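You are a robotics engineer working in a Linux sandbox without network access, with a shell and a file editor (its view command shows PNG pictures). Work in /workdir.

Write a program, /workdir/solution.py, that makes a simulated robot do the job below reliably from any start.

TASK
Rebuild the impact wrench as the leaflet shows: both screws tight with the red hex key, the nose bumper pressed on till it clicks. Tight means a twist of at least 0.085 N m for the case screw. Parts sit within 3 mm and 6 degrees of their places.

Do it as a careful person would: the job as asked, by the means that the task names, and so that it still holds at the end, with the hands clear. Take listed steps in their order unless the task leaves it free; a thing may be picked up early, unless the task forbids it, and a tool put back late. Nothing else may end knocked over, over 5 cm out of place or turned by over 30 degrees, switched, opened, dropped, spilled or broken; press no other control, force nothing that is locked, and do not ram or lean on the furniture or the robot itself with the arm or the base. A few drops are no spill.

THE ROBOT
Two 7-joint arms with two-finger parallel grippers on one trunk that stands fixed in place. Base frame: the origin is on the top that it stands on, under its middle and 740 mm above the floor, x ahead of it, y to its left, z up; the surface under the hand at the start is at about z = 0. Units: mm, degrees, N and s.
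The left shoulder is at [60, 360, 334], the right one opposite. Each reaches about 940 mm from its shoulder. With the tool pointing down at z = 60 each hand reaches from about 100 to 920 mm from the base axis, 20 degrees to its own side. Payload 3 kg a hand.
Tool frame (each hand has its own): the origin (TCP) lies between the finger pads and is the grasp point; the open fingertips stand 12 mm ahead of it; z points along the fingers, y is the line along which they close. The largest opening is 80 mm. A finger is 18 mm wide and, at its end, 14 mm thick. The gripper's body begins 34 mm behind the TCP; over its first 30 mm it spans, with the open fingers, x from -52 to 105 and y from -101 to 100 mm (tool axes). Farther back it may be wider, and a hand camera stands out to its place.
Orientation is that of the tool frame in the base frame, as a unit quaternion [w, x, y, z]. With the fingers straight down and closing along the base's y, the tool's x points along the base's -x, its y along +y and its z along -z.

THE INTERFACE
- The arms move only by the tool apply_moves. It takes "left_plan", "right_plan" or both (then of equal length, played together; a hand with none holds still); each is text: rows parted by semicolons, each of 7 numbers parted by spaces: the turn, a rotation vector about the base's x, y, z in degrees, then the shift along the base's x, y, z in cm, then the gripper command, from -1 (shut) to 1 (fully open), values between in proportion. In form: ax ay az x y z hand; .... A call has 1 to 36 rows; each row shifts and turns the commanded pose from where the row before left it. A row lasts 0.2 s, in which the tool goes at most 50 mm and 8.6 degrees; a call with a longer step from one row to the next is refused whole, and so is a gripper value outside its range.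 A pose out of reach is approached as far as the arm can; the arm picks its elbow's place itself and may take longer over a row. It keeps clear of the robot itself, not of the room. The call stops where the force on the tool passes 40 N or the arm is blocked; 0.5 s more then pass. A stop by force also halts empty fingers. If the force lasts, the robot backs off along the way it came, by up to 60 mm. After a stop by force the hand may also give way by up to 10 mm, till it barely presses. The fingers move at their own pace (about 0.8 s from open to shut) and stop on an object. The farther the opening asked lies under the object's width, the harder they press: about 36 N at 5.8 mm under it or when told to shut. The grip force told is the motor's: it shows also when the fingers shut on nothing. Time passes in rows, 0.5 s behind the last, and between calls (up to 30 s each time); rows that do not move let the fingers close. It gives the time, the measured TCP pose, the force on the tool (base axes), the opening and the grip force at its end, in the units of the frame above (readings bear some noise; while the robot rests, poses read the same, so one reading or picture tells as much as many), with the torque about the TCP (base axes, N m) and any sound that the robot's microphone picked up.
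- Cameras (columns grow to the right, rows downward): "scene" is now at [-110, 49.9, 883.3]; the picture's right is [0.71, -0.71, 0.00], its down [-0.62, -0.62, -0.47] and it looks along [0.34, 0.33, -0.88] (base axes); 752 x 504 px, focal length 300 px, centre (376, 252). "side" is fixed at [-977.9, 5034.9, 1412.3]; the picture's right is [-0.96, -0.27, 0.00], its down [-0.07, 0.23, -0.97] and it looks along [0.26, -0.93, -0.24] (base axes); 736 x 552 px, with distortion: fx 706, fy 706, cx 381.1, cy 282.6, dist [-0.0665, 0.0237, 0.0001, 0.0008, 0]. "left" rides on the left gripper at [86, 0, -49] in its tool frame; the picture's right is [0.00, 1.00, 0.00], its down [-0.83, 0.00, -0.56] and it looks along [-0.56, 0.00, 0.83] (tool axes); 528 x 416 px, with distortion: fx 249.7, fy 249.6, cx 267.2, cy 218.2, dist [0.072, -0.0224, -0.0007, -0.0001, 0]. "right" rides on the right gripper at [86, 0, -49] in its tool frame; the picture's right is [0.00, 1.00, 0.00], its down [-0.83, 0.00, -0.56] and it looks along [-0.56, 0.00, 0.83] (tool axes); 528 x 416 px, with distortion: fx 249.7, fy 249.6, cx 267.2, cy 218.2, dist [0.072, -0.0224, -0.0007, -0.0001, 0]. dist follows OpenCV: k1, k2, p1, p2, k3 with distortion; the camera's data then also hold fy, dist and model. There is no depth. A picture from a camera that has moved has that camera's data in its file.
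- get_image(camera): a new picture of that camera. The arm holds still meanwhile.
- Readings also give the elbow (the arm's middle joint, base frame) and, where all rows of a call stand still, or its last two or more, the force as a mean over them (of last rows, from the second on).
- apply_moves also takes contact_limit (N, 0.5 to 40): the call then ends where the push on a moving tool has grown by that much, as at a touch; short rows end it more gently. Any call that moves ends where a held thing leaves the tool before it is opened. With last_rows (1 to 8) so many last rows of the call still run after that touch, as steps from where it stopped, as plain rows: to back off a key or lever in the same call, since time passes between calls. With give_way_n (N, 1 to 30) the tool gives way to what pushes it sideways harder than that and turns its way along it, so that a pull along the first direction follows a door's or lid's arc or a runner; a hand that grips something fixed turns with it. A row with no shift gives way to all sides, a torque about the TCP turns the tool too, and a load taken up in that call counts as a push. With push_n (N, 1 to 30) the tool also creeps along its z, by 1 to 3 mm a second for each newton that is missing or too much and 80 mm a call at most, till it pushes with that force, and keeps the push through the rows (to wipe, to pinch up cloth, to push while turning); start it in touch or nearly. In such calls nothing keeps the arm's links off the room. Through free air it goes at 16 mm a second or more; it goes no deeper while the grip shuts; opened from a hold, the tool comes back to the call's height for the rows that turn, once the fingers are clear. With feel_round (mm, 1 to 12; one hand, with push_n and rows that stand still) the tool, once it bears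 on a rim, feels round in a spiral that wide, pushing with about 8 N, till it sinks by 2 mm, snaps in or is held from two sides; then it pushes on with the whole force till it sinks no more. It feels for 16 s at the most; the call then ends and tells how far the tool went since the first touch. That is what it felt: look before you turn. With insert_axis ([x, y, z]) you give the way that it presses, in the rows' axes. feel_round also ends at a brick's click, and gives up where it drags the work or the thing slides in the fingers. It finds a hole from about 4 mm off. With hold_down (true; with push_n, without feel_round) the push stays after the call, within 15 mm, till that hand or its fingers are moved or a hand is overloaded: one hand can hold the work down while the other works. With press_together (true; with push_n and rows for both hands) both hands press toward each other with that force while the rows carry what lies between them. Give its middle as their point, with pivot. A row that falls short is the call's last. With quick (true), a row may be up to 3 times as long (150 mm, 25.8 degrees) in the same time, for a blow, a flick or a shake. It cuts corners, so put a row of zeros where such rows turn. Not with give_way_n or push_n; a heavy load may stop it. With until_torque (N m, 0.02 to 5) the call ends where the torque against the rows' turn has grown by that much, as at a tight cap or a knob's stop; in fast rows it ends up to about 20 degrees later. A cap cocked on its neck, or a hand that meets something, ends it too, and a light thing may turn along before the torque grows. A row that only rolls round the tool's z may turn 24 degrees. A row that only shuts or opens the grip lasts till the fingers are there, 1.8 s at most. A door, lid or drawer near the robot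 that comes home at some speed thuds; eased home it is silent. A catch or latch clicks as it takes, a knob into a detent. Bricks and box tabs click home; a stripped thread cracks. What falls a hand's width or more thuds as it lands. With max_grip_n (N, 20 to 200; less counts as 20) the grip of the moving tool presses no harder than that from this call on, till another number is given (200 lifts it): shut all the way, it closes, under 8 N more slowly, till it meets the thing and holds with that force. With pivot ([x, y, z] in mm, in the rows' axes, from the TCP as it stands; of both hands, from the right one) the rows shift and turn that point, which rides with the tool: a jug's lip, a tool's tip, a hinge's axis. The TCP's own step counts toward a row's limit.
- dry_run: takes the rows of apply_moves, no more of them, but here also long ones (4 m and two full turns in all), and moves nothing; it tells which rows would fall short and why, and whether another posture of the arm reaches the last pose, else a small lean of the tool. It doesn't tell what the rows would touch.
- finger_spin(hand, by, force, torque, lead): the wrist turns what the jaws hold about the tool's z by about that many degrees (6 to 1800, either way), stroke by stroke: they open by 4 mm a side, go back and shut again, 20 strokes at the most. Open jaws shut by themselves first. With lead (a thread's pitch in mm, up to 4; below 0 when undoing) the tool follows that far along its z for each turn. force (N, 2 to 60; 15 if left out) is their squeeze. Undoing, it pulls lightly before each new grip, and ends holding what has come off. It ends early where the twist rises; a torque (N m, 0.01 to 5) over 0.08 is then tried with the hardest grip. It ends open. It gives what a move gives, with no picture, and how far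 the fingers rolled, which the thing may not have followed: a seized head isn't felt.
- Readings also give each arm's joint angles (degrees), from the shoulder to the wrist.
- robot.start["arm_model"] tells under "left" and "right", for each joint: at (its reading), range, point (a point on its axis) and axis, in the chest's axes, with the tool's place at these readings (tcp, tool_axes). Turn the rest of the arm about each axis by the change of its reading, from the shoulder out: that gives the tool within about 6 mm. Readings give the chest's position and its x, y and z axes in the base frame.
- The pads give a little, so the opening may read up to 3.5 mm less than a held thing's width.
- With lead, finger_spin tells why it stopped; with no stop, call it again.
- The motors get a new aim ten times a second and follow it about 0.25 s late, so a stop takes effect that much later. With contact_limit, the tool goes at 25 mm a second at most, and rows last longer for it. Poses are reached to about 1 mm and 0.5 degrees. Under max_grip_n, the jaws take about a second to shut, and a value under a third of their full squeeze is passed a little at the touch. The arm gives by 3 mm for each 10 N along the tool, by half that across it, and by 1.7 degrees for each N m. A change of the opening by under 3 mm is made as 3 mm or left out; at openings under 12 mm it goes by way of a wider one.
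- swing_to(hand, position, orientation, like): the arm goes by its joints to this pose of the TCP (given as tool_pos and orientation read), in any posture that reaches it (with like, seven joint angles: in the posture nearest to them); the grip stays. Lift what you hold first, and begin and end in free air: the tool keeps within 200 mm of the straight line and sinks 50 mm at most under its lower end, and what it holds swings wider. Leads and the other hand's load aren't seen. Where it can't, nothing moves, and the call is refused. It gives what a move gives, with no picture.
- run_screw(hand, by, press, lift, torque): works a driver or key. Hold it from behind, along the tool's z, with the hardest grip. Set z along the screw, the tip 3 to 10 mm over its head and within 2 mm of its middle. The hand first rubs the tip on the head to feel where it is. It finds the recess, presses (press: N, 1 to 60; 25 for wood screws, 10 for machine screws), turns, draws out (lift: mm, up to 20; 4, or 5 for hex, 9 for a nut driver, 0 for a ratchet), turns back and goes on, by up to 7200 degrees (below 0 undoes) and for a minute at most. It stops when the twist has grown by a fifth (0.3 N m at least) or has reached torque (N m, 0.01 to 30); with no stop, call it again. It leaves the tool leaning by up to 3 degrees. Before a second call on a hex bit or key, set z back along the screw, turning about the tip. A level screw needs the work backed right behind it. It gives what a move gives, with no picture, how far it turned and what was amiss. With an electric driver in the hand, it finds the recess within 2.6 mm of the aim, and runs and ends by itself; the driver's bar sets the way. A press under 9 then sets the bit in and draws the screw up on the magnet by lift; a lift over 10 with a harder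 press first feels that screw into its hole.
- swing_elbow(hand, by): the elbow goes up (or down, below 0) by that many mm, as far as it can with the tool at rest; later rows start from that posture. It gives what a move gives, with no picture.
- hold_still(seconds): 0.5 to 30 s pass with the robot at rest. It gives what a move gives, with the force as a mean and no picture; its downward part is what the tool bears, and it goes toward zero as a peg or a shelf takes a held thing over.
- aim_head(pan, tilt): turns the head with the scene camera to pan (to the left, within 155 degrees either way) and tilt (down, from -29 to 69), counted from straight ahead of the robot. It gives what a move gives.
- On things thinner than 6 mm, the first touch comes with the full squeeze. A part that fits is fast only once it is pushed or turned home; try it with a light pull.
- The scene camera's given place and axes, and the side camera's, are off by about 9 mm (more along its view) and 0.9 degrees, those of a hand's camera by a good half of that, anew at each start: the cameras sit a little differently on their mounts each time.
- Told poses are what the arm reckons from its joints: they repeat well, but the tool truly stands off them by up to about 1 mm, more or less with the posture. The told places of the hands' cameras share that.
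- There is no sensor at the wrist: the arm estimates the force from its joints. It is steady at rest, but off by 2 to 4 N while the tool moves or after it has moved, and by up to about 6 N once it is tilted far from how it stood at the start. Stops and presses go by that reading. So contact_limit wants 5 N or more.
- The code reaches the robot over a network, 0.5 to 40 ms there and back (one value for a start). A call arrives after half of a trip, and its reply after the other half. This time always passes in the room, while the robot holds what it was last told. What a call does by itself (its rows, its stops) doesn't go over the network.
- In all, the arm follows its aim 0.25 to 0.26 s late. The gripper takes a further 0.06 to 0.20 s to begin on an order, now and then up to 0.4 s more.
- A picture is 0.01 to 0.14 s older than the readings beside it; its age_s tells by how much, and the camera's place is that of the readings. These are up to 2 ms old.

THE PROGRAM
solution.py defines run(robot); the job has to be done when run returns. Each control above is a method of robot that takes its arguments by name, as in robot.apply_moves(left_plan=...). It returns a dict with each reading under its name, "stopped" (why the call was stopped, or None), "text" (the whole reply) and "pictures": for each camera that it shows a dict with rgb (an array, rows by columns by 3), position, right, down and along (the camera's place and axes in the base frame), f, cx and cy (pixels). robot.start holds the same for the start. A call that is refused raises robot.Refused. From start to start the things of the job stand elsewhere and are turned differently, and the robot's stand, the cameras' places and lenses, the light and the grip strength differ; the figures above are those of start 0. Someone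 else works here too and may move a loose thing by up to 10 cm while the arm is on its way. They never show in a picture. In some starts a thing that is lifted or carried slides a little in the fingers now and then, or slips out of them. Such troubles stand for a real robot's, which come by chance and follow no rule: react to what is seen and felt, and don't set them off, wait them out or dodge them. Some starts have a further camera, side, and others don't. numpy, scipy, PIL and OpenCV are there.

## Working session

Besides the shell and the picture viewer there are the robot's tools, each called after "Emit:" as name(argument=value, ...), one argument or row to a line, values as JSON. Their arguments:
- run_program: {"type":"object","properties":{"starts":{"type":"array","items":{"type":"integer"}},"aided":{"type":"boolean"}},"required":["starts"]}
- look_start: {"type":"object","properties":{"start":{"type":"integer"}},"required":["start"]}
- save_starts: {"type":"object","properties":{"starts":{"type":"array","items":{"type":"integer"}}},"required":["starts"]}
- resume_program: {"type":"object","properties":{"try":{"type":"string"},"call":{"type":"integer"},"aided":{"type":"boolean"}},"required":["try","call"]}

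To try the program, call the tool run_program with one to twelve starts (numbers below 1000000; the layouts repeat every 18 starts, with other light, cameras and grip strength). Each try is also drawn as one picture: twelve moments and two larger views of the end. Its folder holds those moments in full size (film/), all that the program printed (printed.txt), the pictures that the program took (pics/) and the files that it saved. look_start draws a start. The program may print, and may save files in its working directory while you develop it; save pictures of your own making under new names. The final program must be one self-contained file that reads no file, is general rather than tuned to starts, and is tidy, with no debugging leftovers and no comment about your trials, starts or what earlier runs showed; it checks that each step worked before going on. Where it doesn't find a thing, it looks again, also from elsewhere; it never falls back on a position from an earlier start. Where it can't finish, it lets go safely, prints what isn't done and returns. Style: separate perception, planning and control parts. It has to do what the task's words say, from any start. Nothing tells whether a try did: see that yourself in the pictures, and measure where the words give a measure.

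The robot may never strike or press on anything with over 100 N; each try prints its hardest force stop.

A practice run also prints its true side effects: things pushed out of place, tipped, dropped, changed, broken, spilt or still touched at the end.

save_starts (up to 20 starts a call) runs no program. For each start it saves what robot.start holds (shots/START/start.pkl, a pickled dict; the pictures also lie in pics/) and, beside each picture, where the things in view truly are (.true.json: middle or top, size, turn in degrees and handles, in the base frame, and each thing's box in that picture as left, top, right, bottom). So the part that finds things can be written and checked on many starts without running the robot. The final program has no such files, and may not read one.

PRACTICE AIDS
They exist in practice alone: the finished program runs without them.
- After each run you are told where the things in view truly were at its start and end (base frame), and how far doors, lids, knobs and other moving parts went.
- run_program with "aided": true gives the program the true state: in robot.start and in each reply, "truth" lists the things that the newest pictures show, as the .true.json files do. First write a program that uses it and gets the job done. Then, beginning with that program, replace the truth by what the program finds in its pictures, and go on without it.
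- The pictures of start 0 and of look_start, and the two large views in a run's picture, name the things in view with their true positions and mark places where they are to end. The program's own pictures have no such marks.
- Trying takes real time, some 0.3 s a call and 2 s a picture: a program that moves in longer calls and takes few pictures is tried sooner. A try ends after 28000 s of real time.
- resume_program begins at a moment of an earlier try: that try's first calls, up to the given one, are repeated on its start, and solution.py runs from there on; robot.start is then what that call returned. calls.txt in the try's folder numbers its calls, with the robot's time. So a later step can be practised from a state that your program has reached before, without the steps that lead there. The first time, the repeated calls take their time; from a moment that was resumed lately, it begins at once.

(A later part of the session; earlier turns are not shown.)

```bash
cd /workdir; cat src/b_parts.py src/c_vision.py
```

```text
STEEL = Paint((-0.22, -0.34, -0.1), (-0.12, -0.19, 0.9))
SLATE = Paint((-0.23, -0.38, -0.9), (-0.12, -0.22, 0.0))
BLACK = Paint((-0.25, -0.35, -3.0), (0.05, 0.03, -0.65))
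PAPER = Paint((-0.2, -0.3, -0.2), (-0.08, -0.12, 0.8))
BRASS = Paint((-0.1, 0.25, -0.6), (0.12, 1.5, 0.8))
BLUE = Paint((-1.5, -1.5, -1.5), (-0.24, -0.48, 0.3))
TEAL = Paint((-0.42, -0.42, -1.0), (-0.26, -0.24, 0.2))
ORANGE = Paint((0.15, 0.05, -0.7), (0.5, 0.45, 0.6))
PURPLE = Paint((0.1, -1.0, -1.0), (0.5, -0.5, 0.2))
RED = Paint((0.3, -0.35, -1.5), (1.6, -0.05, 0.3))

PIN_RADIUS, PIN_BEARINGS, HOLE_RADIUS, PLATE_HEIGHT = 13.5, (0, 120, 240), 41.0, 70.0
KEY_HOLE, SCREW_HOLES = (0, 0, 4), ((0, 75, 4), (0, 125, 4))


def turned(tubes, rims, paint, inside, outside, flanks=()):
    """A round shape of tubes. Its edges and its patch of colour are level circles (radius, z)."""
    return Shape(tubes, [circle(radius, z) for radius, z in rims], flanks, [Patch(paint, rings(*inside), rings(*outside))])


def hammer_shape():
    body = Tube(25.8, 0, 20, 7.4)
    solids, edges = [body], [circle(25.6, 19.6), circle(7.4, 19.4), circle(25.8, 0.3)]
    for side in (0, 180):
        lug = np.array([14 * heading(side - 23.5)] + [25.3 * heading(side + a) for a in np.linspace(-23.5, 23.5, 5)]
                       + [14 * heading(side + 23.5)])[:, :2]
        solids.append(Prism(lug, 20, 27))
        edges += border(lug, 26.9)
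    return Shape(solids, edges, [body], [Patch(STEEL, rings((12, 20), (21, 20)), rings((35, 12)))],
                 turns=range(-90, 90, 10))


def anvil_shape():
    wings, square = rectangle(5.5, 23.6), rectangle(6.3, 6.3)
    collar, shaft = Tube(11, 0, 7.3), Tube(9.25, 7.3, 35.3)
    edges = border(wings, 7.3) + border(wings, 0.2) + border(square, 48.2) + uprights(square, 35.3, 48)
    patch = Patch(BLACK, np.r_[lattice([0], [0], [5, 25, 42]), lattice([0], [-20, -13, 13, 20], [4])],
                  np.r_[lattice([-17, 17], [-17, 0, 17], [3]), lattice([0], [-31, 31], [3])])
    return Shape([Prism(wings, 0, 7.3), Prism(square, 35.3, 49), collar, shaft],
                 edges + [circle(11, 0.2), circle(9.25, 35.3)], [shaft], [patch], range(0, 180, 12), (-10, -5, 0, 5, 10))


def case_shape():
    solids, flanks = [Tube(31, 0, 77), Tube(16, 77, 91, 10.2)], [Tube(31, 2, 70)]
    edges = [circle(radius, z) for radius, z in ((30.9, 76.9), (31.1, 73.1), (31, 1.2), (16, 79.5), (16.1, 90.6), (9.95, 91.1))]
    for side in (1, -1):
        at = (HOLE_RADIUS * side, 0)
        solids += [Tube(7.4, 0, 59.6, at=at), Prism(rectangle(6, 7.4, (35 * side, 0)), 0, 59.6)]
        edges += [circle(7.35, 59.9, at, (-90 * side, 180 - 90 * side)), circle(3.05, 59.4, at, count=24)]
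        edges += [line((31 * side, y, 59.9), (*at[:1], y, 59.9)) for y in (7.35, -7.35)]
        flanks.append(Tube(7.35, 2, 56, at=at))
    patch = Patch(STEEL, rings((25, 78), (13, 90)), rings((50, 75)))
    return Shape(solids, edges, flanks, [patch], turns=range(-90, 90, 6))


def screw_shape():
    edges = [circle(4.65, 71.8), circle(4.7, 65.9), circle(2.75, 71.9), circle(2.6, 0.2)]
    patch = Patch(BLACK, np.r_[lattice([0], [0], [69, 62, 55]), rings((2.5, 70), count=4)], rings((10, 70)))
    return Shape([Tube(4.9, 66, 71.8), Tube(2.9, 0, 66)], edges, [Tube(4.8, 66.5, 71.3), Tube(2.9, 1, 65)], [patch])


def key_shape():
    edges = [line((-33, y, 114.2), (33, y, 114.2), 30) for y in (7.05, -7.05)] + [circle(2.6, 0.2)]
    edges += [line((x, -4, z), (x, 4, z), 10) for x in (37.4, -37.4) for z in (115.3, 100.2)]
    patch = Patch(RED, lattice([0, -16, 16, -32, 32], [-2, 2], [112]),
                  np.r_[lattice([-25, 0, 25], [-17, 17], [112]), lattice([-47, 47], [0], [112])])
    return Shape([Prism(rectangle(37.6, 7.3), 100.2, 114.4), Tube(2.7, 0, 101)], edges, [Tube(2.85, 1, 80)], [patch],
                 range(0, 180, 10), (-6, -3, 0, 3, 6))


def plate_shape():
    """The motor's plate with its three pins and two screw holes; its top is at z = 0."""
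    middle, ear = 33.8, 8.8
    spread = np.degrees(np.arccos((middle - ear) / HOLE_RADIUS))
    pins = [Tube(2.4, 0, 12, at=PIN_RADIUS * heading(angle)[:2]) for angle in PIN_BEARINGS]
    solids, edges = [Tube(5.2, 0, 10), Tube(middle, -8, 0)] + pins, []
    for side in (90, 270):
        hole = HOLE_RADIUS * heading(side)
        solids.append(Tube(ear, -8, 0, 3.7, hole[:2]))
        edges += [circle(middle, -0.2, arc=(side + spread, side + 180 - spread)), circle(3.75, 0, hole[:2]),
                  circle(ear, -0.2, hole[:2], (side - spread, side + spread))]
        edges += [line(middle * heading(angle) - (0, 0, 0.2), hole + ear * heading(angle) - (0, 0, 0.2))
                  for angle in (side - spread, side + spread)]
    return Shape(solids, edges, turns=(-1, 0, 1))


def jig_shape():
    """The wrench's motor, grip and battery, clamped on their board, in the frame of the plate."""
    board = rectangle(110, 60, (60, 0))
    solids = [Prism(board, -70, -58), Tube(32, -58, -8), Prism(rectangle(56, 18, (78, 0)), -58, -21),
              Prism(rectangle(13, 8, (55, 0)), -58, -13), Prism(rectangle(13, 30, (145.5, 0)), -58, -8),
              Prism(rectangle(3, 23, (103, 0)), -58, -16), Prism(rectangle(3, 45, (103, 0)), -58, -52)]
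    patches = [Patch(STEEL, rings((22, 0), (29, 0)), np.r_[rings((56, 0)), lattice([-41], [-15, 0, 15], [0])]),
               Patch(PURPLE, lattice([140, 151], [-22, 0, 22], [-8]), lattice([145], [-44, 44], [-8]))]
    return Shape(solids + PLATE.solids, PLATE.curves + border(board, -58), [], patches, range(0, 360, 8), range(-8, 9, 2))


def rack_shape():
    """The block that holds the key and the screws, in the frame of the key's hole."""
    block = rectangle(18, 85, (0, 60))
    patches = [Patch(TEAL, lattice([11, -11], [10, -18, 40, 100, 138], [46]),
                     np.r_[lattice([-32, 32], [-10, 60, 130], [46]), lattice([-8, 8], [-37, 157], [46])]),
               Patch(RED, rings((2, 116), count=4), lattice([0], [120], [116]))]
    edges = border(block, 46) + [circle(4, 46, hole[:2]) for hole in (KEY_HOLE, *SCREW_HOLES)]
    return Shape([Prism(block, 0, 46), Prism(rectangle(12, 107, (0, 60)), 0, 6)], edges, [], patches,
                 range(0, 360, 6), range(-4, 5, 2))


def leaflet_shape():
    """The leaflet leans back from its foot; its frame is at the middle of that edge."""
    lean = np.array([[1, 0, 0], [0, 1, 0], [0.51, 0, 1]])
    across = [0, -200, -150, -100, -50, 50, 100, 150, 200]
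    patches = [Patch(PAPER, lattice([0], across, [8, 20]) @ lean, lattice([-10, -22], across, [0])),
               Patch(PAPER, lattice([0], [-202, 202], [8, 30, 60]) @ lean, lattice([0], [-222, 222], [8, 30, 60]) @ lean)]
    steps = [Prism(rectangle(96.5 - 8.5 * step, 210, (96.5 + 8.5 * step, 0)), 0, 33.2 * (step + 1)) for step in range(8)]
    return Shape(steps, patches=patches, yaws=range(-30, 31, 2))


def pads_shape(gap):
    """The edges of the black finger pads that the hand's camera sees, in the tool frame."""
    runs = [((8.1, 2.5, 9.9), (8.1, 9, 9.9), 9), ((8.1, 9.7, 9), (8.1, 9.7, -5), 12),
            ((6, 8.1, -6), (-7, 8.1, -6), 12), ((-8.1, 1.5, -6), (-8.1, 7.5, -6), 8)]
    edges = [line(*(np.add(end, (0, gap / 2, 0)) * (1, side, 1) for end in ends), count)
             for *ends, count in runs for side in (1, -1)]
    return Shape([Tube(1, -100, -99)], edges)


def fingers_shape(gap):
    """What the fingers hide from the hand's camera, in the tool frame."""
    pieces = [(9, 0, 12, -10, 11), (10, 2, 18, -18, 8), (10, 6, 28, -28, -8), (10, 12, 40, -45, -20)]
    return Shape([Prism(rectangle(half_x, (outer - inner) / 2, (0, side * (gap + inner + outer) / 2)), low, high)
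                  for half_x, inner, outer, low, high in pieces for side in (1, -1)])


PLATE = plate_shape()
JIG, RACK, LEAFLET = jig_shape(), rack_shape(), leaflet_shape()
STAND = Shape([Tube(14, 0, 15), Prism(rectangle(12, 34), 0, 5)])


@dataclass(eq=False)
class Kind:
    """A kind of loose part. Its frame is at the middle of its foot."""
    name: str
    shape: Shape
    width: float            # across the place where it is gripped
    floor: float            # how far above its foot the fingertips stay
    period: float = 0       # the turn after which it looks the same; 0 if it is round
    level: float = 0        # the height of its foot where it waits
    sunk: float = 0         # how deep it stands in its holder there
    turns: tuple = ()       # the only bearings from which it can be gripped, if there are such
    slide: float = 0        # how far off the middle of the pads it is best held

    def __post_init__(self):
        self.height = self.shape.corners[:, 2].max()
        self.reach = self.shape.reach
        self.opening, self.release = self.width + 16, self.width + 8
        self.close_look = max(40, self.height + 12 - self.floor)
        self.hovers = (max(120 - self.floor - self.level, self.close_look + 25), self.close_look + 25,
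                       max(self.close_look, self.sunk + 20))


GEAR = Kind("planet gear", turned([Tube(7.8, 0, 9.7, 2.9)], [(2.5, 9.8), (7.55, 10.1)], BRASS, [(5, 9.5)], [(15, 5)]),
            16.3, 1.5)
SPINDLE = Kind("ring gear spindle",
               turned([Tube(26.9, 0, 16.2), Tube(6.9, 16, 60.5), Tube(3.8, 60, 67.8)], [(26.9, 16.2), (26.8, 1), (2.75, 68)],
                      SLATE, [(13, 16), (22, 16)], [(36, 8)], [Tube(6.8, 16, 60)]), 13.9, 36)
SEAT = Kind("spring seat",
            turned([Tube(17.9, 0, 2.7), Tube(10.4, 2.7, 12, 7.4)], [(17.85, 2.6), (10.3, 12.3), (7.2, 11.8)],
                   STEEL, [(14.5, 3), (9, 12)], [(25, 2)]), 21.4, 6.5)
SPRING = Kind("hammer spring",
              turned([Tube(16.1, 0, 20.4, 13)], [(15.95, 20.4), (12.85, 20.3), (16, 3.15)],
                     BLUE, [(14.5, 19), (14.5, 10)], [(25, 10)], [Tube(16, 2, 19)]), 33, 8)
HAMMER = Kind("striking hammer", hammer_shape(), 52, 3, 180)
ANVIL = Kind("square drive anvil", anvil_shape(), 18.4, 14, 180)
WASHER = Kind("thrust washer", turned([Tube(17.8, 0, 3, 10.2)], [(17.7, 3.3), (10.2, 3.5)], ORANGE, [(14, 3)], [(24, 3), (4, 3)]),
              36, -3.5, level=12, sunk=4)
CASE = Kind("hammer case", case_shape(), 32, 80.5, 180)
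SCREW = Kind("case screw", screw_shape(), 10, 63, level=4, sunk=42, slide=3)
KEY = Kind("red hex key", key_shape(), 15, 98, 180, level=4, sunk=42, turns=(0, 180))
BUMPER = Kind("nose bumper",
              turned([Tube(21.3, 0, 11.6, 16.4)], [(21.35, 11.6), (16.1, 12), (21.2, 1.8)],
                     BLACK, [(19, 11), (19, 3)], [(29, 6), (5, 3)], [Tube(21, 0, 11)]), 43, 1.5)
COUNTS = {GEAR: 3, SPINDLE: 1, SEAT: 1, SPRING: 1, HAMMER: 1, ANVIL: 1, WASHER: 1, CASE: 1, SCREW: 2, KEY: 1, BUMPER: 1}

# =============================================================================
# Perception
# =============================================================================

MOUNT = pose((86, 0, -49.3), (0, -34.23, 0)) @ pose(turn=(0, 0, 90))
BENCH = np.array([(0, -560), (760, 680)])


def nudged(where, values):
    """A pose shifted by the first three values, and turned about its origin by the other three."""
    matrix = pose(where[:3, 3] + values[:3], values[3:6])
    matrix[:3, :3] = matrix[:3, :3] @ where[:3, :3]
    return matrix


class Camera:
    """What has been learnt of a hand's camera: how it sits off its mount, and how it shows the bench's wood."""

    def __init__(self):
        self.offset = np.zeros(6)
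        self.wood = None


class View:
    """One picture of a hand's camera, with its lens and the pose of the hand."""

    def __init__(self, picture, source, gap):
        self.source, self.gap = source, gap
        axes = np.array([picture["right"], picture["down"], picture["along"]], float).T
        self.told = pose(picture["position"], Rotation.from_matrix(axes).as_rotvec(degrees=True))
        self.tool = self.told @ inverse(MOUNT)
        self.screens = [(fingers_shape(gap), self.tool)]
        self.focal = np.array([picture["f"], picture.get("fy", picture["f"])], float)
        self.centre = np.array([picture["cx"], picture["cy"]], float)
        self.dist = np.array(picture.get("dist", np.zeros(5)), float)
        self.rgb = np.asarray(picture["rgb"], np.float32)
        self.size = np.array(self.rgb.shape[1::-1])
        slopes = [ndimage.gaussian_filter(self.rgb, (0.8, 0.8, 0), order=order) for order in ((0, 1, 0), (1, 0, 0))]
        self.slopes = np.concatenate(slopes, 2)
        self.painted = {}

    @property
    def camera(self):
        return self.camera_at(self.source.offset)

    def camera_at(self, offset):
        return self.told @ pose(offset[:3], offset[3:6])

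    @cached_property
    def colours(self):
        """Each pixel's redness, yellowness and lightness against the wood of the bench."""
        logs = np.log(cv2.GaussianBlur(self.rgb, (0, 0), 0.7) + 4)
        colours = np.dstack([logs[..., 0] - logs[..., 1], logs[..., 1] - logs[..., 2], logs[..., 1]])
        if self.source.wood is None:
            pixels = self.project(lattice(range(150, 500, 10), range(-450, 550, 10), [0]))
            self.source.wood = np.median(sample(colours, pixels[self.inside(pixels)]), 0)
        colours = colours - self.source.wood
        wooden = length(colours[..., :2]) < 0.05
        return colours - (0, 0, np.median(colours[wooden, 2]) if wooden.mean() > 0.03 else 0)

    @cached_property
    def clear(self):
        """One for the pixels that show something other than the fingers."""
        mask = np.ones(self.rgb.shape[:2], np.uint8)
        for shape, where in self.screens:
            for solid in shape.solids:
                hull = cv2.convexHull(self.project(moved(where, solid.corners())).astype(np.int32))
                cv2.fillConvexPoly(mask, hull, 0)
        return cv2.erode(mask, np.ones((7, 7)), borderValue=0)

    def cells(self, points):
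        """The rows and columns at which points show, or the nearest on the picture's border."""
        return tuple(np.moveaxis(np.clip(self.project(points) + 0.5, 0, self.size - 1).astype(int), -1, 0)[::-1])

    def shows(self, points):
        return self.clear[self.cells(points)] > 0

    def likeness(self, paint, points):
        """How like a paint the picture is where points show, and whether they do show."""
        if paint not in self.painted:
            self.painted[paint] = (paint.likeness(self.colours) * self.clear).astype(np.float32)
        cells = self.cells(points)
        return self.painted[paint][cells], self.clear[cells]

    def pixels(self, points):
        """Where points, given in the camera's frame, show in the picture."""
        depth = np.maximum(points[..., 2], 1.0)
        x, y = points[..., 0] / depth, points[..., 1] / depth
        k1, k2, p1, p2, k3 = self.dist
        r2 = np.minimum(x * x + y * y, 2.5)
        swell = 1 + r2 * (k1 + r2 * (k2 + r2 * k3))
        bent = [x * swell + 2 * p1 * x * y + p2 * (r2 + 2 * x * x), y * swell + p1 * (r2 + 2 * y * y) + 2 * p2 * x * y]
        return np.stack(bent, -1) * self.focal + self.centre

    def project(self, points):
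        return self.pixels(moved(inverse(self.camera), points))

    def inside(self, pixels, margin=4):
        return np.all((pixels >= margin) & (pixels < self.size - margin), -1)

    def contrast(self, pixels, normals):
        """How fast the colour changes across edges at these pixels."""
        slopes = sample(self.slopes, pixels)
        return length(slopes[..., :3] * normals[..., :1] + slopes[..., 3:] * normals[..., 1:])


def sample(image, pixels):
    """The picture's values at pixels that need not be whole."""
    x = np.clip(pixels[..., 0], 0, image.shape[1] - 1.001)
    y = np.clip(pixels[..., 1], 0, image.shape[0] - 1.001)
    i, j = y.astype(int), x.astype(int)
    u, v = (x - j).astype(np.float32), (y - i).astype(np.float32)
    if image.ndim == 3:
        u, v = u[..., None], v[..., None]
    return (image[i, j] * (1 - u) + image[i, j + 1] * u) * (1 - v) + (image[i + 1, j] * (1 - u) + image[i + 1, j + 1] * u) * v


@dataclass
class Sighting:
    """A shape in a view. place(values) is its pose in the camera's frame; screens may hide it."""
    view: View
    shape: Shape
    place: object
    screens: list = field(default_factory=list)

    def edges(self, values):
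        """The visible edge points in the shape's frame, with their pixels and normals."""
        place = self.place(values)
        points, tangents = self.shape.edges(inverse(place)[:3, 3])
        ahead = moved(place, points)
        pixels = self.view.pixels(ahead)
        run = self.view.pixels(moved(place, points + 0.1 * tangents)) - pixels
        keep = self.view.inside(pixels) & (ahead[:, 2] > 20)
        keep &= length(run) > 0.03 * self.view.focal[0] / np.maximum(ahead[:, 2], 20)
        for screen, where in self.screens:
            into = inverse(where) @ self.view.camera
            keep &= ~screen.hides(moved(into, ahead), into[:3, 3])
        normals = run[keep, ::-1] * (1, -1) / length(run[keep])[:, None]
        return points[keep], pixels[keep], normals


def nearest_edges(view, pixels, normals, reach):
    """For each pixel, how far along its normal the picture has an edge, and a weight for that edge."""
    steps = np.arange(-reach - 1, reach + 1.01, 0.5)
    across = pixels[:, None] + steps[:, None] * normals[:, None]
    aside = normals[:, None, ::-1] * (0.7, -0.7)
    strength = (view.contrast(across + aside, normals[:, None]) + view.contrast(across - aside, normals[:, None])) / 2
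    left, middle, right = strength[:, :-2], strength[:, 1:-1], strength[:, 2:]
    merit = np.where((middle >= left) & (middle > right), middle, 0) * np.exp(-(steps[1:-1] / reach) ** 2)
    rows, best = np.arange(len(pixels)), merit.argmax(1)
    a, b, c = left[rows, best], middle[rows, best], right[rows, best]
    offsets = steps[1:-1][best] + 0.25 * (a - c) / np.minimum(a - 2 * b + c, -1e-6)
    found = merit[rows, best] > 0
    return np.where(found, offsets, 0), found * b * b / (b * b + 25)


@dataclass
class Fit:
    values: np.ndarray
    spread: np.ndarray
    match: float
    count: int


def fit_edges(sightings, start, sigmas, prior=None, reaches=(3, 2, 1.5, 1.5)):
    """Adjust the values till the shapes' edges lie on the pictures' edges, within sigmas of the prior."""
    values = np.array(start, float)
    prior = values.copy() if prior is None else np.array(prior, float)
    stiffness = np.diag(1 / np.square(np.array(sigmas, float)))
    for reach in reaches:
        rows, offsets, weights = [], [], []
        for sighting in sightings:
            points, pixels, normals = sighting.edges(values)
            beside = [sighting.view.pixels(moved(sighting.place(values + 0.01 * unit), points))
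                      for unit in np.eye(len(values))]
            rows.append((((np.array(beside) - pixels) * normals).sum(-1) / 0.01).T)
            offset, weight = nearest_edges(sighting.view, pixels, normals, reach)
            offsets.append(offset)
            weights.append(weight)
        rows, offsets, weights = np.concatenate(rows), np.concatenate(offsets), np.concatenate(weights)
        step = np.zeros(len(values))
        for _ in range(4):
            trust = weights / (1 + ((offsets - rows @ step) / (0.35 * reach)) ** 2) / 2.0
            normal = rows.T @ (rows * trust[:, None]) + stiffness
            step = np.linalg.solve(normal, rows.T @ (trust * offsets) + stiffness @ (prior - values))
        values += step
    agree = weights * np.exp(-((offsets - rows @ step) / 1.0) ** 2)
    return Fit(values, np.sqrt(np.diag(np.linalg.inv(normal))), float(agree.mean()) if len(agree) else 0.0, len(agree))



def best_overlay(sightings, starts, shifts):
    """Of all the starting values, each with all the shifts, the one that puts the edges on the most contrast."""
    best, merit = starts[0], 0
    for values in np.array(starts, float):
        total, count = np.zeros(len(shifts)), 10
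        for sighting in sightings:
            points, _, normals = (column[::2] for column in sighting.edges(values))
            place = sighting.place(values)
            axes = np.array([sighting.place(values + unit)[:3, 3] - place[:3, 3] for unit in np.eye(len(values))[:3]])
            pixels = sighting.view.pixels(moved(place, points) + (shifts @ axes)[:, None])
            total += np.minimum(sighting.view.contrast(pixels, normals), 12).sum(1)
            count += len(points)
        if total.max() / count > merit:
            best, merit = np.r_[values[:3] + shifts[total.argmax()], values[3:]], total.max() / count
    return best


def paint_share(views, paint, points):
    """How like a paint the pictures are, on the whole, at each set of points. Also how much of each set shows."""
    total = shown = 0
    for view in views:
        likeness, shows = view.likeness(paint, points)
        total, shown = total + likeness, shown + shows
    seen = shown > 0
    return (total / np.maximum(shown, 1)).sum(-1) / np.maximum(seen.sum(-1), 1), seen.mean(-1)


def colour_match(views, shape, spots, yaw):
    """How well the pictures' colours agree with a shape that stands at each of the spots, from 0 to 1."""
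    match = 0
    for patch in shape.patches:
        (inside, seen), (outside, _) = (paint_share(views, patch.paint, spots[:, None] + moved(standing((0, 0, 0), yaw), points))
                                        for points in (patch.inside, patch.outside))
        match += (inside - outside) * np.minimum(1, 1.5 * seen) / len(shape.patches)
    return match


def likely_poses(views, shape, level, count, area=BENCH):
    """The upright poses on a level at which the pictures' colours are most like a shape's."""
    step = np.clip(shape.reach / 8, 3, 7)
    spots = lattice(*(np.arange(low, high, step) for low, high in area.T), [level])
    first = shape.patches[0]
    spots = spots[paint_share(views, first.paint, spots[:, None] + first.inside[:1])[0] > 0.25]
    if not len(spots):
        return []
    matches = np.array([colour_match(views, shape, spots, yaw) for yaw in shape.yaws])
    yaws, matches = np.array(shape.yaws)[matches.argmax(0)], matches.max(0)
    poses = []
    while len(poses) < count and matches.max() > 0.2:
        best = matches.argmax()
        poses.append(standing(spots[best], yaws[best]))
        matches[length(spots - spots[best]) < max(15, 0.8 * shape.reach)] = 0
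    return poses


def square(half, step):
    """Level shifts that cover a square."""
    ticks = np.arange(-half, half + 0.01, step)
    return lattice(ticks, ticks, [0])


def measure(view, shape, guess, screens, span, turns=(0,), rise=0.01, tilt=0.01):
    """The pose near a guess at which a shape fits a picture best, and how well its edges match there.

    It is looked for within span sideways, at each of the turns; rise and tilt tell how far else it may be off.
    """
    sightings = [Sighting(view, shape, lambda values: inverse(view.camera) @ nudged(guess, values), view.screens + screens)]
    start = best_overlay(sightings, [(0, 0, 0, 0, 0, turn) for turn in turns], square(span, max(0.8, span / 10)))
    spin = 5 if len(shape.turns) > 1 else 0.01
    fit = fit_edges(sightings, start, (span, span, rise, tilt, tilt, spin), np.r_[np.zeros(5), start[5]])
    return nudged(guess, fit.values), fit.match * min(1, fit.count / 25)


def judge(views, shape, guess, screens, span, turns):
    """The pose near a guess at which a shape stands, and how sure that is by edges and colours, from 0 to 1."""
    top = moved(guess, shape.patches[0].inside)
    showing = sorted(views, key=lambda view: length(view.camera[:3, 3] - top[0]) + 500 * (1 - view.shows(top).mean()))
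    fits = [measure(view, shape, guess, screens, span, turns) for view in showing[:2] if shape.curves]
    where, match = max(fits, key=lambda fit: fit[1], default=(guess, 0.6))
    return where, match * colour_match(views, shape, where[None, :3, 3], yaw_of(where))[0]
```

```bash
cd /workdir; cat src/c_eyes.py src/e_ctrl.py
```

```text
class Eyes:
    """Takes pictures with the hands' cameras, and keeps what is known of the bench up to date."""

    SURE = 0.33

    def __init__(self, link, bench):
        self.link, self.bench = link, bench
        self.cameras = {"left": Camera(), "right": Camera()}

    def look(self, hand):
        picture = self.link.call("get_image", camera=hand.side)["pictures"][hand.side]
        return View(picture, self.cameras[hand.side], hand.gap)

    @staticmethod
    def pads(view):
        return Sighting(view, pads_shape(view.gap), lambda values: inverse(view.camera_at(values)) @ view.tool)

    def place_camera(self, views):
        """Find where a camera sits from where it shows the finger pads."""
        ticks = np.arange(-12, 12.1, 0.8)
        start = best_overlay([self.pads(views[0])], [(0, 0, 0, 0, 0, roll) for roll in (-1, 0, 1)],
                             lattice(ticks, ticks, np.arange(-20, 20)))
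        fit = fit_edges([self.pads(view) for view in views], start, (5, 5, 8, 0.3, 0.3, 0.5), np.zeros(6), (4, 3, 2, 1.5, 1.5))
        if fit.match < 0.6:
            raise Trouble("a hand's camera does not show its fingers")
        views[0].source.offset = fit.values

    def true_camera(self, views):
        """Find how a camera is turned from pictures of the plate, taken all round one upright axis."""
        camera, plate = views[0].source, self.bench.plate
        seen = [measure(view, PLATE, plate, [], 7, (-2, 0, 2))[0] for view in views]

        def sighting(view):
            return Sighting(view, PLATE, lambda values: inverse(view.camera_at(values)) @ nudged(plate, values[6:]), view.screens)

        sightings = [sighting(view) for view in views] + [self.pads(views[0])]
        sigmas, prior = (5, 5, 8, 0.6, 0.6, 0.6, 5, 5, 0.4, 0.01, 0.01, 2), np.zeros(12)
        start = np.r_[camera.offset, np.mean([where[:3, 3] for where in seen], 0) - plate[:3, 3], 0, 0, 0]
        fit = fit_edges(sightings, start, sigmas, prior, (6, 5, 4, 3, 2, 1.5, 1.5))
        if fit.match < 0.5:
            return False
        camera.offset = fit.values[:6]
        self.bench.fixtures[JIG] = nudged(plate, fit.values[6:] * (1, 1, 0, 0, 0, 1))
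        return True

    def find_fixtures(self, views):
        """Find the jig, the rack and the leaflet. Whether all three are known now."""
        for shape, level in ((JIG, PLATE_HEIGHT), (RACK, 0), (LEAFLET, 0)):
            found = [judge(views, shape, guess, [], 12, shape.turns) for guess in likely_poses(views, shape, level, 2)]
            where, merit = max(found, key=lambda entry: entry[1], default=(None, 0))
            if merit > self.SURE:
                self.bench.fixtures[shape] = where
        return all(shape in self.bench.fixtures for shape in (JIG, RACK, LEAFLET))

    def guesses(self, views, kind, area):
        """The poses at which parts of a kind may stand."""
        poses = likely_poses(views, kind.shape, kind.level, COUNTS[kind] + 3, area)
        if kind in (SCREW, KEY):
            holes = moved(self.bench.fixtures[RACK], SCREW_HOLES if kind is SCREW else [KEY_HOLE])
            return [standing(hole, yaw_of(min(poses, key=lambda where: length(where[:3, 3] - hole))))
                    for hole in holes if poses]
        fixtures = Room([column for shape, where in self.bench.fixtures.items() if shape is not STAND
                         for column in shape.columns(where)])
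        return [where for where in poses if fixtures.distance(where[:3, 3] + (0, 0, 1)) > 3]

    def is_gone(self, views, thing):
        """Whether the pictures show the place of a thing, and show it empty."""
        top = moved(thing.pose, thing.kind.shape.patches[0].inside)
        screens = self.bench.screens(thing.pose, thing)
        showing = [view for view in views if view.shows(top).all() and not any(
            shape.hides(moved(inverse(where), top), moved(inverse(where), view.camera[:3, 3])).any() for shape, where in screens)]
        return bool(showing) and paint_share(showing, thing.kind.shape.patches[0].paint, top)[0] < 0.2

    def take_stock(self, views, area=BENCH):
        """Forget the loose parts that are not where they were, and add those that stand in new places."""
        bench, found = self.bench, []
        bench.things = [thing for thing in bench.things if thing.fitted or not self.is_gone(views, thing)]
        for kind, count in COUNTS.items():
            if sum(thing.fitted and thing.kind is kind for thing in bench.things) < count:
                for guess in self.guesses(views, kind, area):
                    if all(apart(guess, thing.pose) > 8 for thing in bench.things):
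                        found.append((*judge(views, kind.shape, guess, bench.screens(guess), 5, kind.shape.turns), kind))
        for where, merit, kind in sorted(found, key=lambda entry: -entry[1]):
            free = all(apart(where, thing.pose) > (kind.width + thing.kind.width) / 2 - 2 for thing in bench.things)
            if free and merit > (self.SURE if kind in bench.missing() else 0.5):
                bench.things.append(Thing(kind, where))

    def find(self, hand, thing, others=False):
        """Look where a loose thing is, and at the others round it if asked. Whether it is still there."""
        view = self.look(hand)
        turns = (-5, 0, 5) if thing.kind.period else (0,)
        where, merit = judge([view], thing.kind.shape, thing.pose, self.bench.screens(thing.pose, thing), 5, turns)
        if merit > 0.25:
            thing.pose = where
        else:
            self.bench.things.remove(thing)
        if others or thing not in self.bench.things:
            self.take_stock([view], thing.pose[:2, 3] + [[-150], [150]])
        return thing in self.bench.things

    def correct_grip(self, view, hand):
        """Find how the held thing lies between the fingers."""
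        kind, held = hand.held.kind, inverse(hand.grip)
        sighting = Sighting(view, kind.shape, lambda values: inverse(view.camera) @ view.tool @ pose(values[:3], values[3:]) @ held,
                            view.screens + self.bench.screens(view.tool))
        sigmas, rest = (1.0, 0.4, 0.5, 0.5, 1.5, 1.0 if kind.period else 0.01), np.zeros(6)
        fit = fit_edges([sighting], rest, sigmas)
        if fit.match < 0.5:
            start = best_overlay([sighting], [(0, 0, 0, 0, tilt, 0) for tilt in range(-12, 13, 3)],
                                 lattice(np.arange(-6, 6.1, 0.75), [0], np.arange(-3, 10.1, 0.75)))
            slid = fit_edges([sighting], start, np.multiply(sigmas, (3, 1, 6, 1, 3, 1)), rest)
            fit = slid if slid.match > fit.match + 0.12 else fit
        if fit.match > 0.3:
            hand.grip = inverse(pose(fit.values[:3], fit.values[3:]) @ held)
        return fit

    def drift(self, view, landmark, screens):
        """The small move from where a landmark was thought to be to where this view shows it."""
        shape, where = landmark
        others = [(thing.kind.shape, thing.pose) for thing in self.bench.things if thing.fitted and thing.kind.shape is not shape]
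        seen, match = measure(view, shape, where, screens + others, 3, (-1, 0, 1))
        return seen @ inverse(where) if match > 0.3 else np.eye(4)

    def aim(self, hand, goal, landmark):
        """The pose of the tool that puts the held thing at its goal."""
        view = self.look(hand)
        self.correct_grip(view, hand)
        if landmark:
            goal = self.drift(view, landmark, [(hand.held.kind.shape, view.tool @ inverse(hand.grip))]) @ goal
        return goal @ hand.grip

    def seated(self, hand, kind, where):
        """The pose of a part if it is seen within 3 mm and 6 degrees of a pose on the motor, else None."""
        turns = (-3, 0, 3) if kind.period else (0,)
        seen, match = measure(self.look(hand), kind.shape, where, self.bench.screens(where), 1.6, turns, 1, 1.5)
        miss = way_between(where, seen)
        if match > 0.35 and length(miss[3:]) < 3 and length(miss[:3]) < 6:
            return standing((*seen[:2, 3], where[2, 3]), yaw_of(seen))
        return None

# =============================================================================
# Control
# =============================================================================

class Link:
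    """The robot, with its newest readings."""

    def __init__(self, robot):
        self.robot = robot
        self.readings = dict(robot.start)
        self.sounds = []

    def call(self, name, **arguments):
        reply = getattr(self.robot, name)(**arguments)
        self.readings.update(reply)
        self.sounds += [reply["heard"]] if reply.get("heard") else []
        return reply


class Hand:
    """The moves of one arm and its gripper."""

    def __init__(self, link, side):
        self.link, self.side = link, side
        self.kinematics = Kinematics(link.readings["arm_model"][side], link.readings["chest position"])
        self.planner = ArmPlanner(self.kinematics)
        self.opening = self.gap
        self.held = self.grip = None
        self.aimed = self.pose

    def reading(self, name):
        return np.array(self.link.readings[f"{self.side}_{name}"], float)

    @property
    def pose(self):
        w, x, y, z = self.reading("orientation")
        return pose(self.reading("tool_pos"), Rotation.from_quat([x, y, z, w]).as_rotvec(degrees=True))

    @property
    def joints(self):
        return self.reading("joint angles")

    @property
    def gap(self):
        return float(self.reading("finger_gap"))

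    @property
    def force(self):
        return self.reading("contact_force")

    def call(self, name, **arguments):
        """Make a move, and make sure afterwards that what was held is still there."""
        reply = self.link.call(name, **arguments)
        if self.held and (self.gap < self.held.kind.width - 5 or "left the tool" in (reply["stopped"] or "")):
            thing, self.held = self.held, None
            raise Gone(thing.kind, self.pose)
        return reply

    def hold(self, thing):
        """Note that the fingers have shut on a thing, which has thereby come to lie midway between them."""
        inside = inverse(self.pose) @ thing.pose
        inside[1, 3] = 0
        self.held, self.grip = thing, inverse(inside)

    def plan(self, rows):
        """The argument that plays rows of (turn, shift) with the present grip."""
        grip = np.clip(self.opening / 40 - 1, -1, 1)
        text = "; ".join(" ".join(f"{value:.4f}" for value in (*row[:3], *row[3:] / 10, grip)) for row in rows)
        return {f"{self.side}_plan": text}

    def play(self, rows, **options):
        rows = np.array(rows, float).reshape(-1, 6)
        for first in range(0, len(rows), 36):
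            reply = self.call("apply_moves", **self.plan(rows[first:first + 36]), **options)
            if reply["stopped"]:
                break
        return reply

    def rows_through(self, targets, step):
        """Rows shift the arm's aim. After a free move that lies nearer to the last target than the reading does."""
        rows, start = [], self.pose
        miss = way_between(start, self.aimed)
        if length(miss[:3]) < 1 and length(miss[3:]) < 1.5:
            start = nudged(start, 0.6 * np.roll(miss, 3))
        for target in targets:
            way = way_between(start, target)
            count = int(max(1, np.ceil(length(way[:3]) / 8), np.ceil(length(way[3:]) / step)))
            rows += [way / count] * count
            start = target
        return rows

    def glide(self, *targets, step=20.0, **options):
        """Move in straight lines through poses, step mm a row."""
        rows, self.aimed = self.rows_through(targets, step), targets[-1]
        return self.play(rows, **options)

    def settle(self, target):
        """Take out the error that is left at the end of a move, if it is more than the arm's usual one."""
        miss = way_between(self.pose, target)
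        if length(miss[:3]) > 0.8 or length(miss[3:]) > 1.1:
            self.glide(target)

    def can_glide(self, *targets):
        reply = self.link.call("dry_run", **self.plan(self.rows_through(targets, 40)[:36]))
        return "would fall short" not in reply["text"]

    def swing(self, joints, tool=None):
        """Go to a posture joint by joint, in pieces that keep near a straight line."""
        start, end = self.pose, self.kinematics.tool(joints) if tool is None else tool
        half = (self.joints + joints) / 2
        middle, small = self.kinematics.tool(half)[:3, 3], np.abs(joints - self.joints).max() < 20
        if small or (length(middle - (start + end)[:3, 3] / 2) < 130 and middle[2] > min(start[2, 3], end[2, 3]) - 30):
            x, y, z, w = Rotation.from_matrix(end[:3, :3]).as_quat()
            try:
                reply = self.call("swing_to", hand=self.side, position=end[:3, 3].tolist(),
                                  orientation=[float(v) for v in (w, x, y, z)], like=[float(q) for q in joints])
                if reply["stopped"]:
                    raise Trouble(f"the {self.side} arm was stopped: {reply['stopped']}")
                return
            except self.link.robot.Refused as refusal:
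                if small:
                    raise Trouble(f"the {self.side} arm cannot go that way: {refusal}") from refusal
        self.swing(half)
        self.swing(joints, tool)

    def set_fingers(self, opening, **options):
        self.opening = opening
        return self.play(np.zeros((2, 6)), **options)
```

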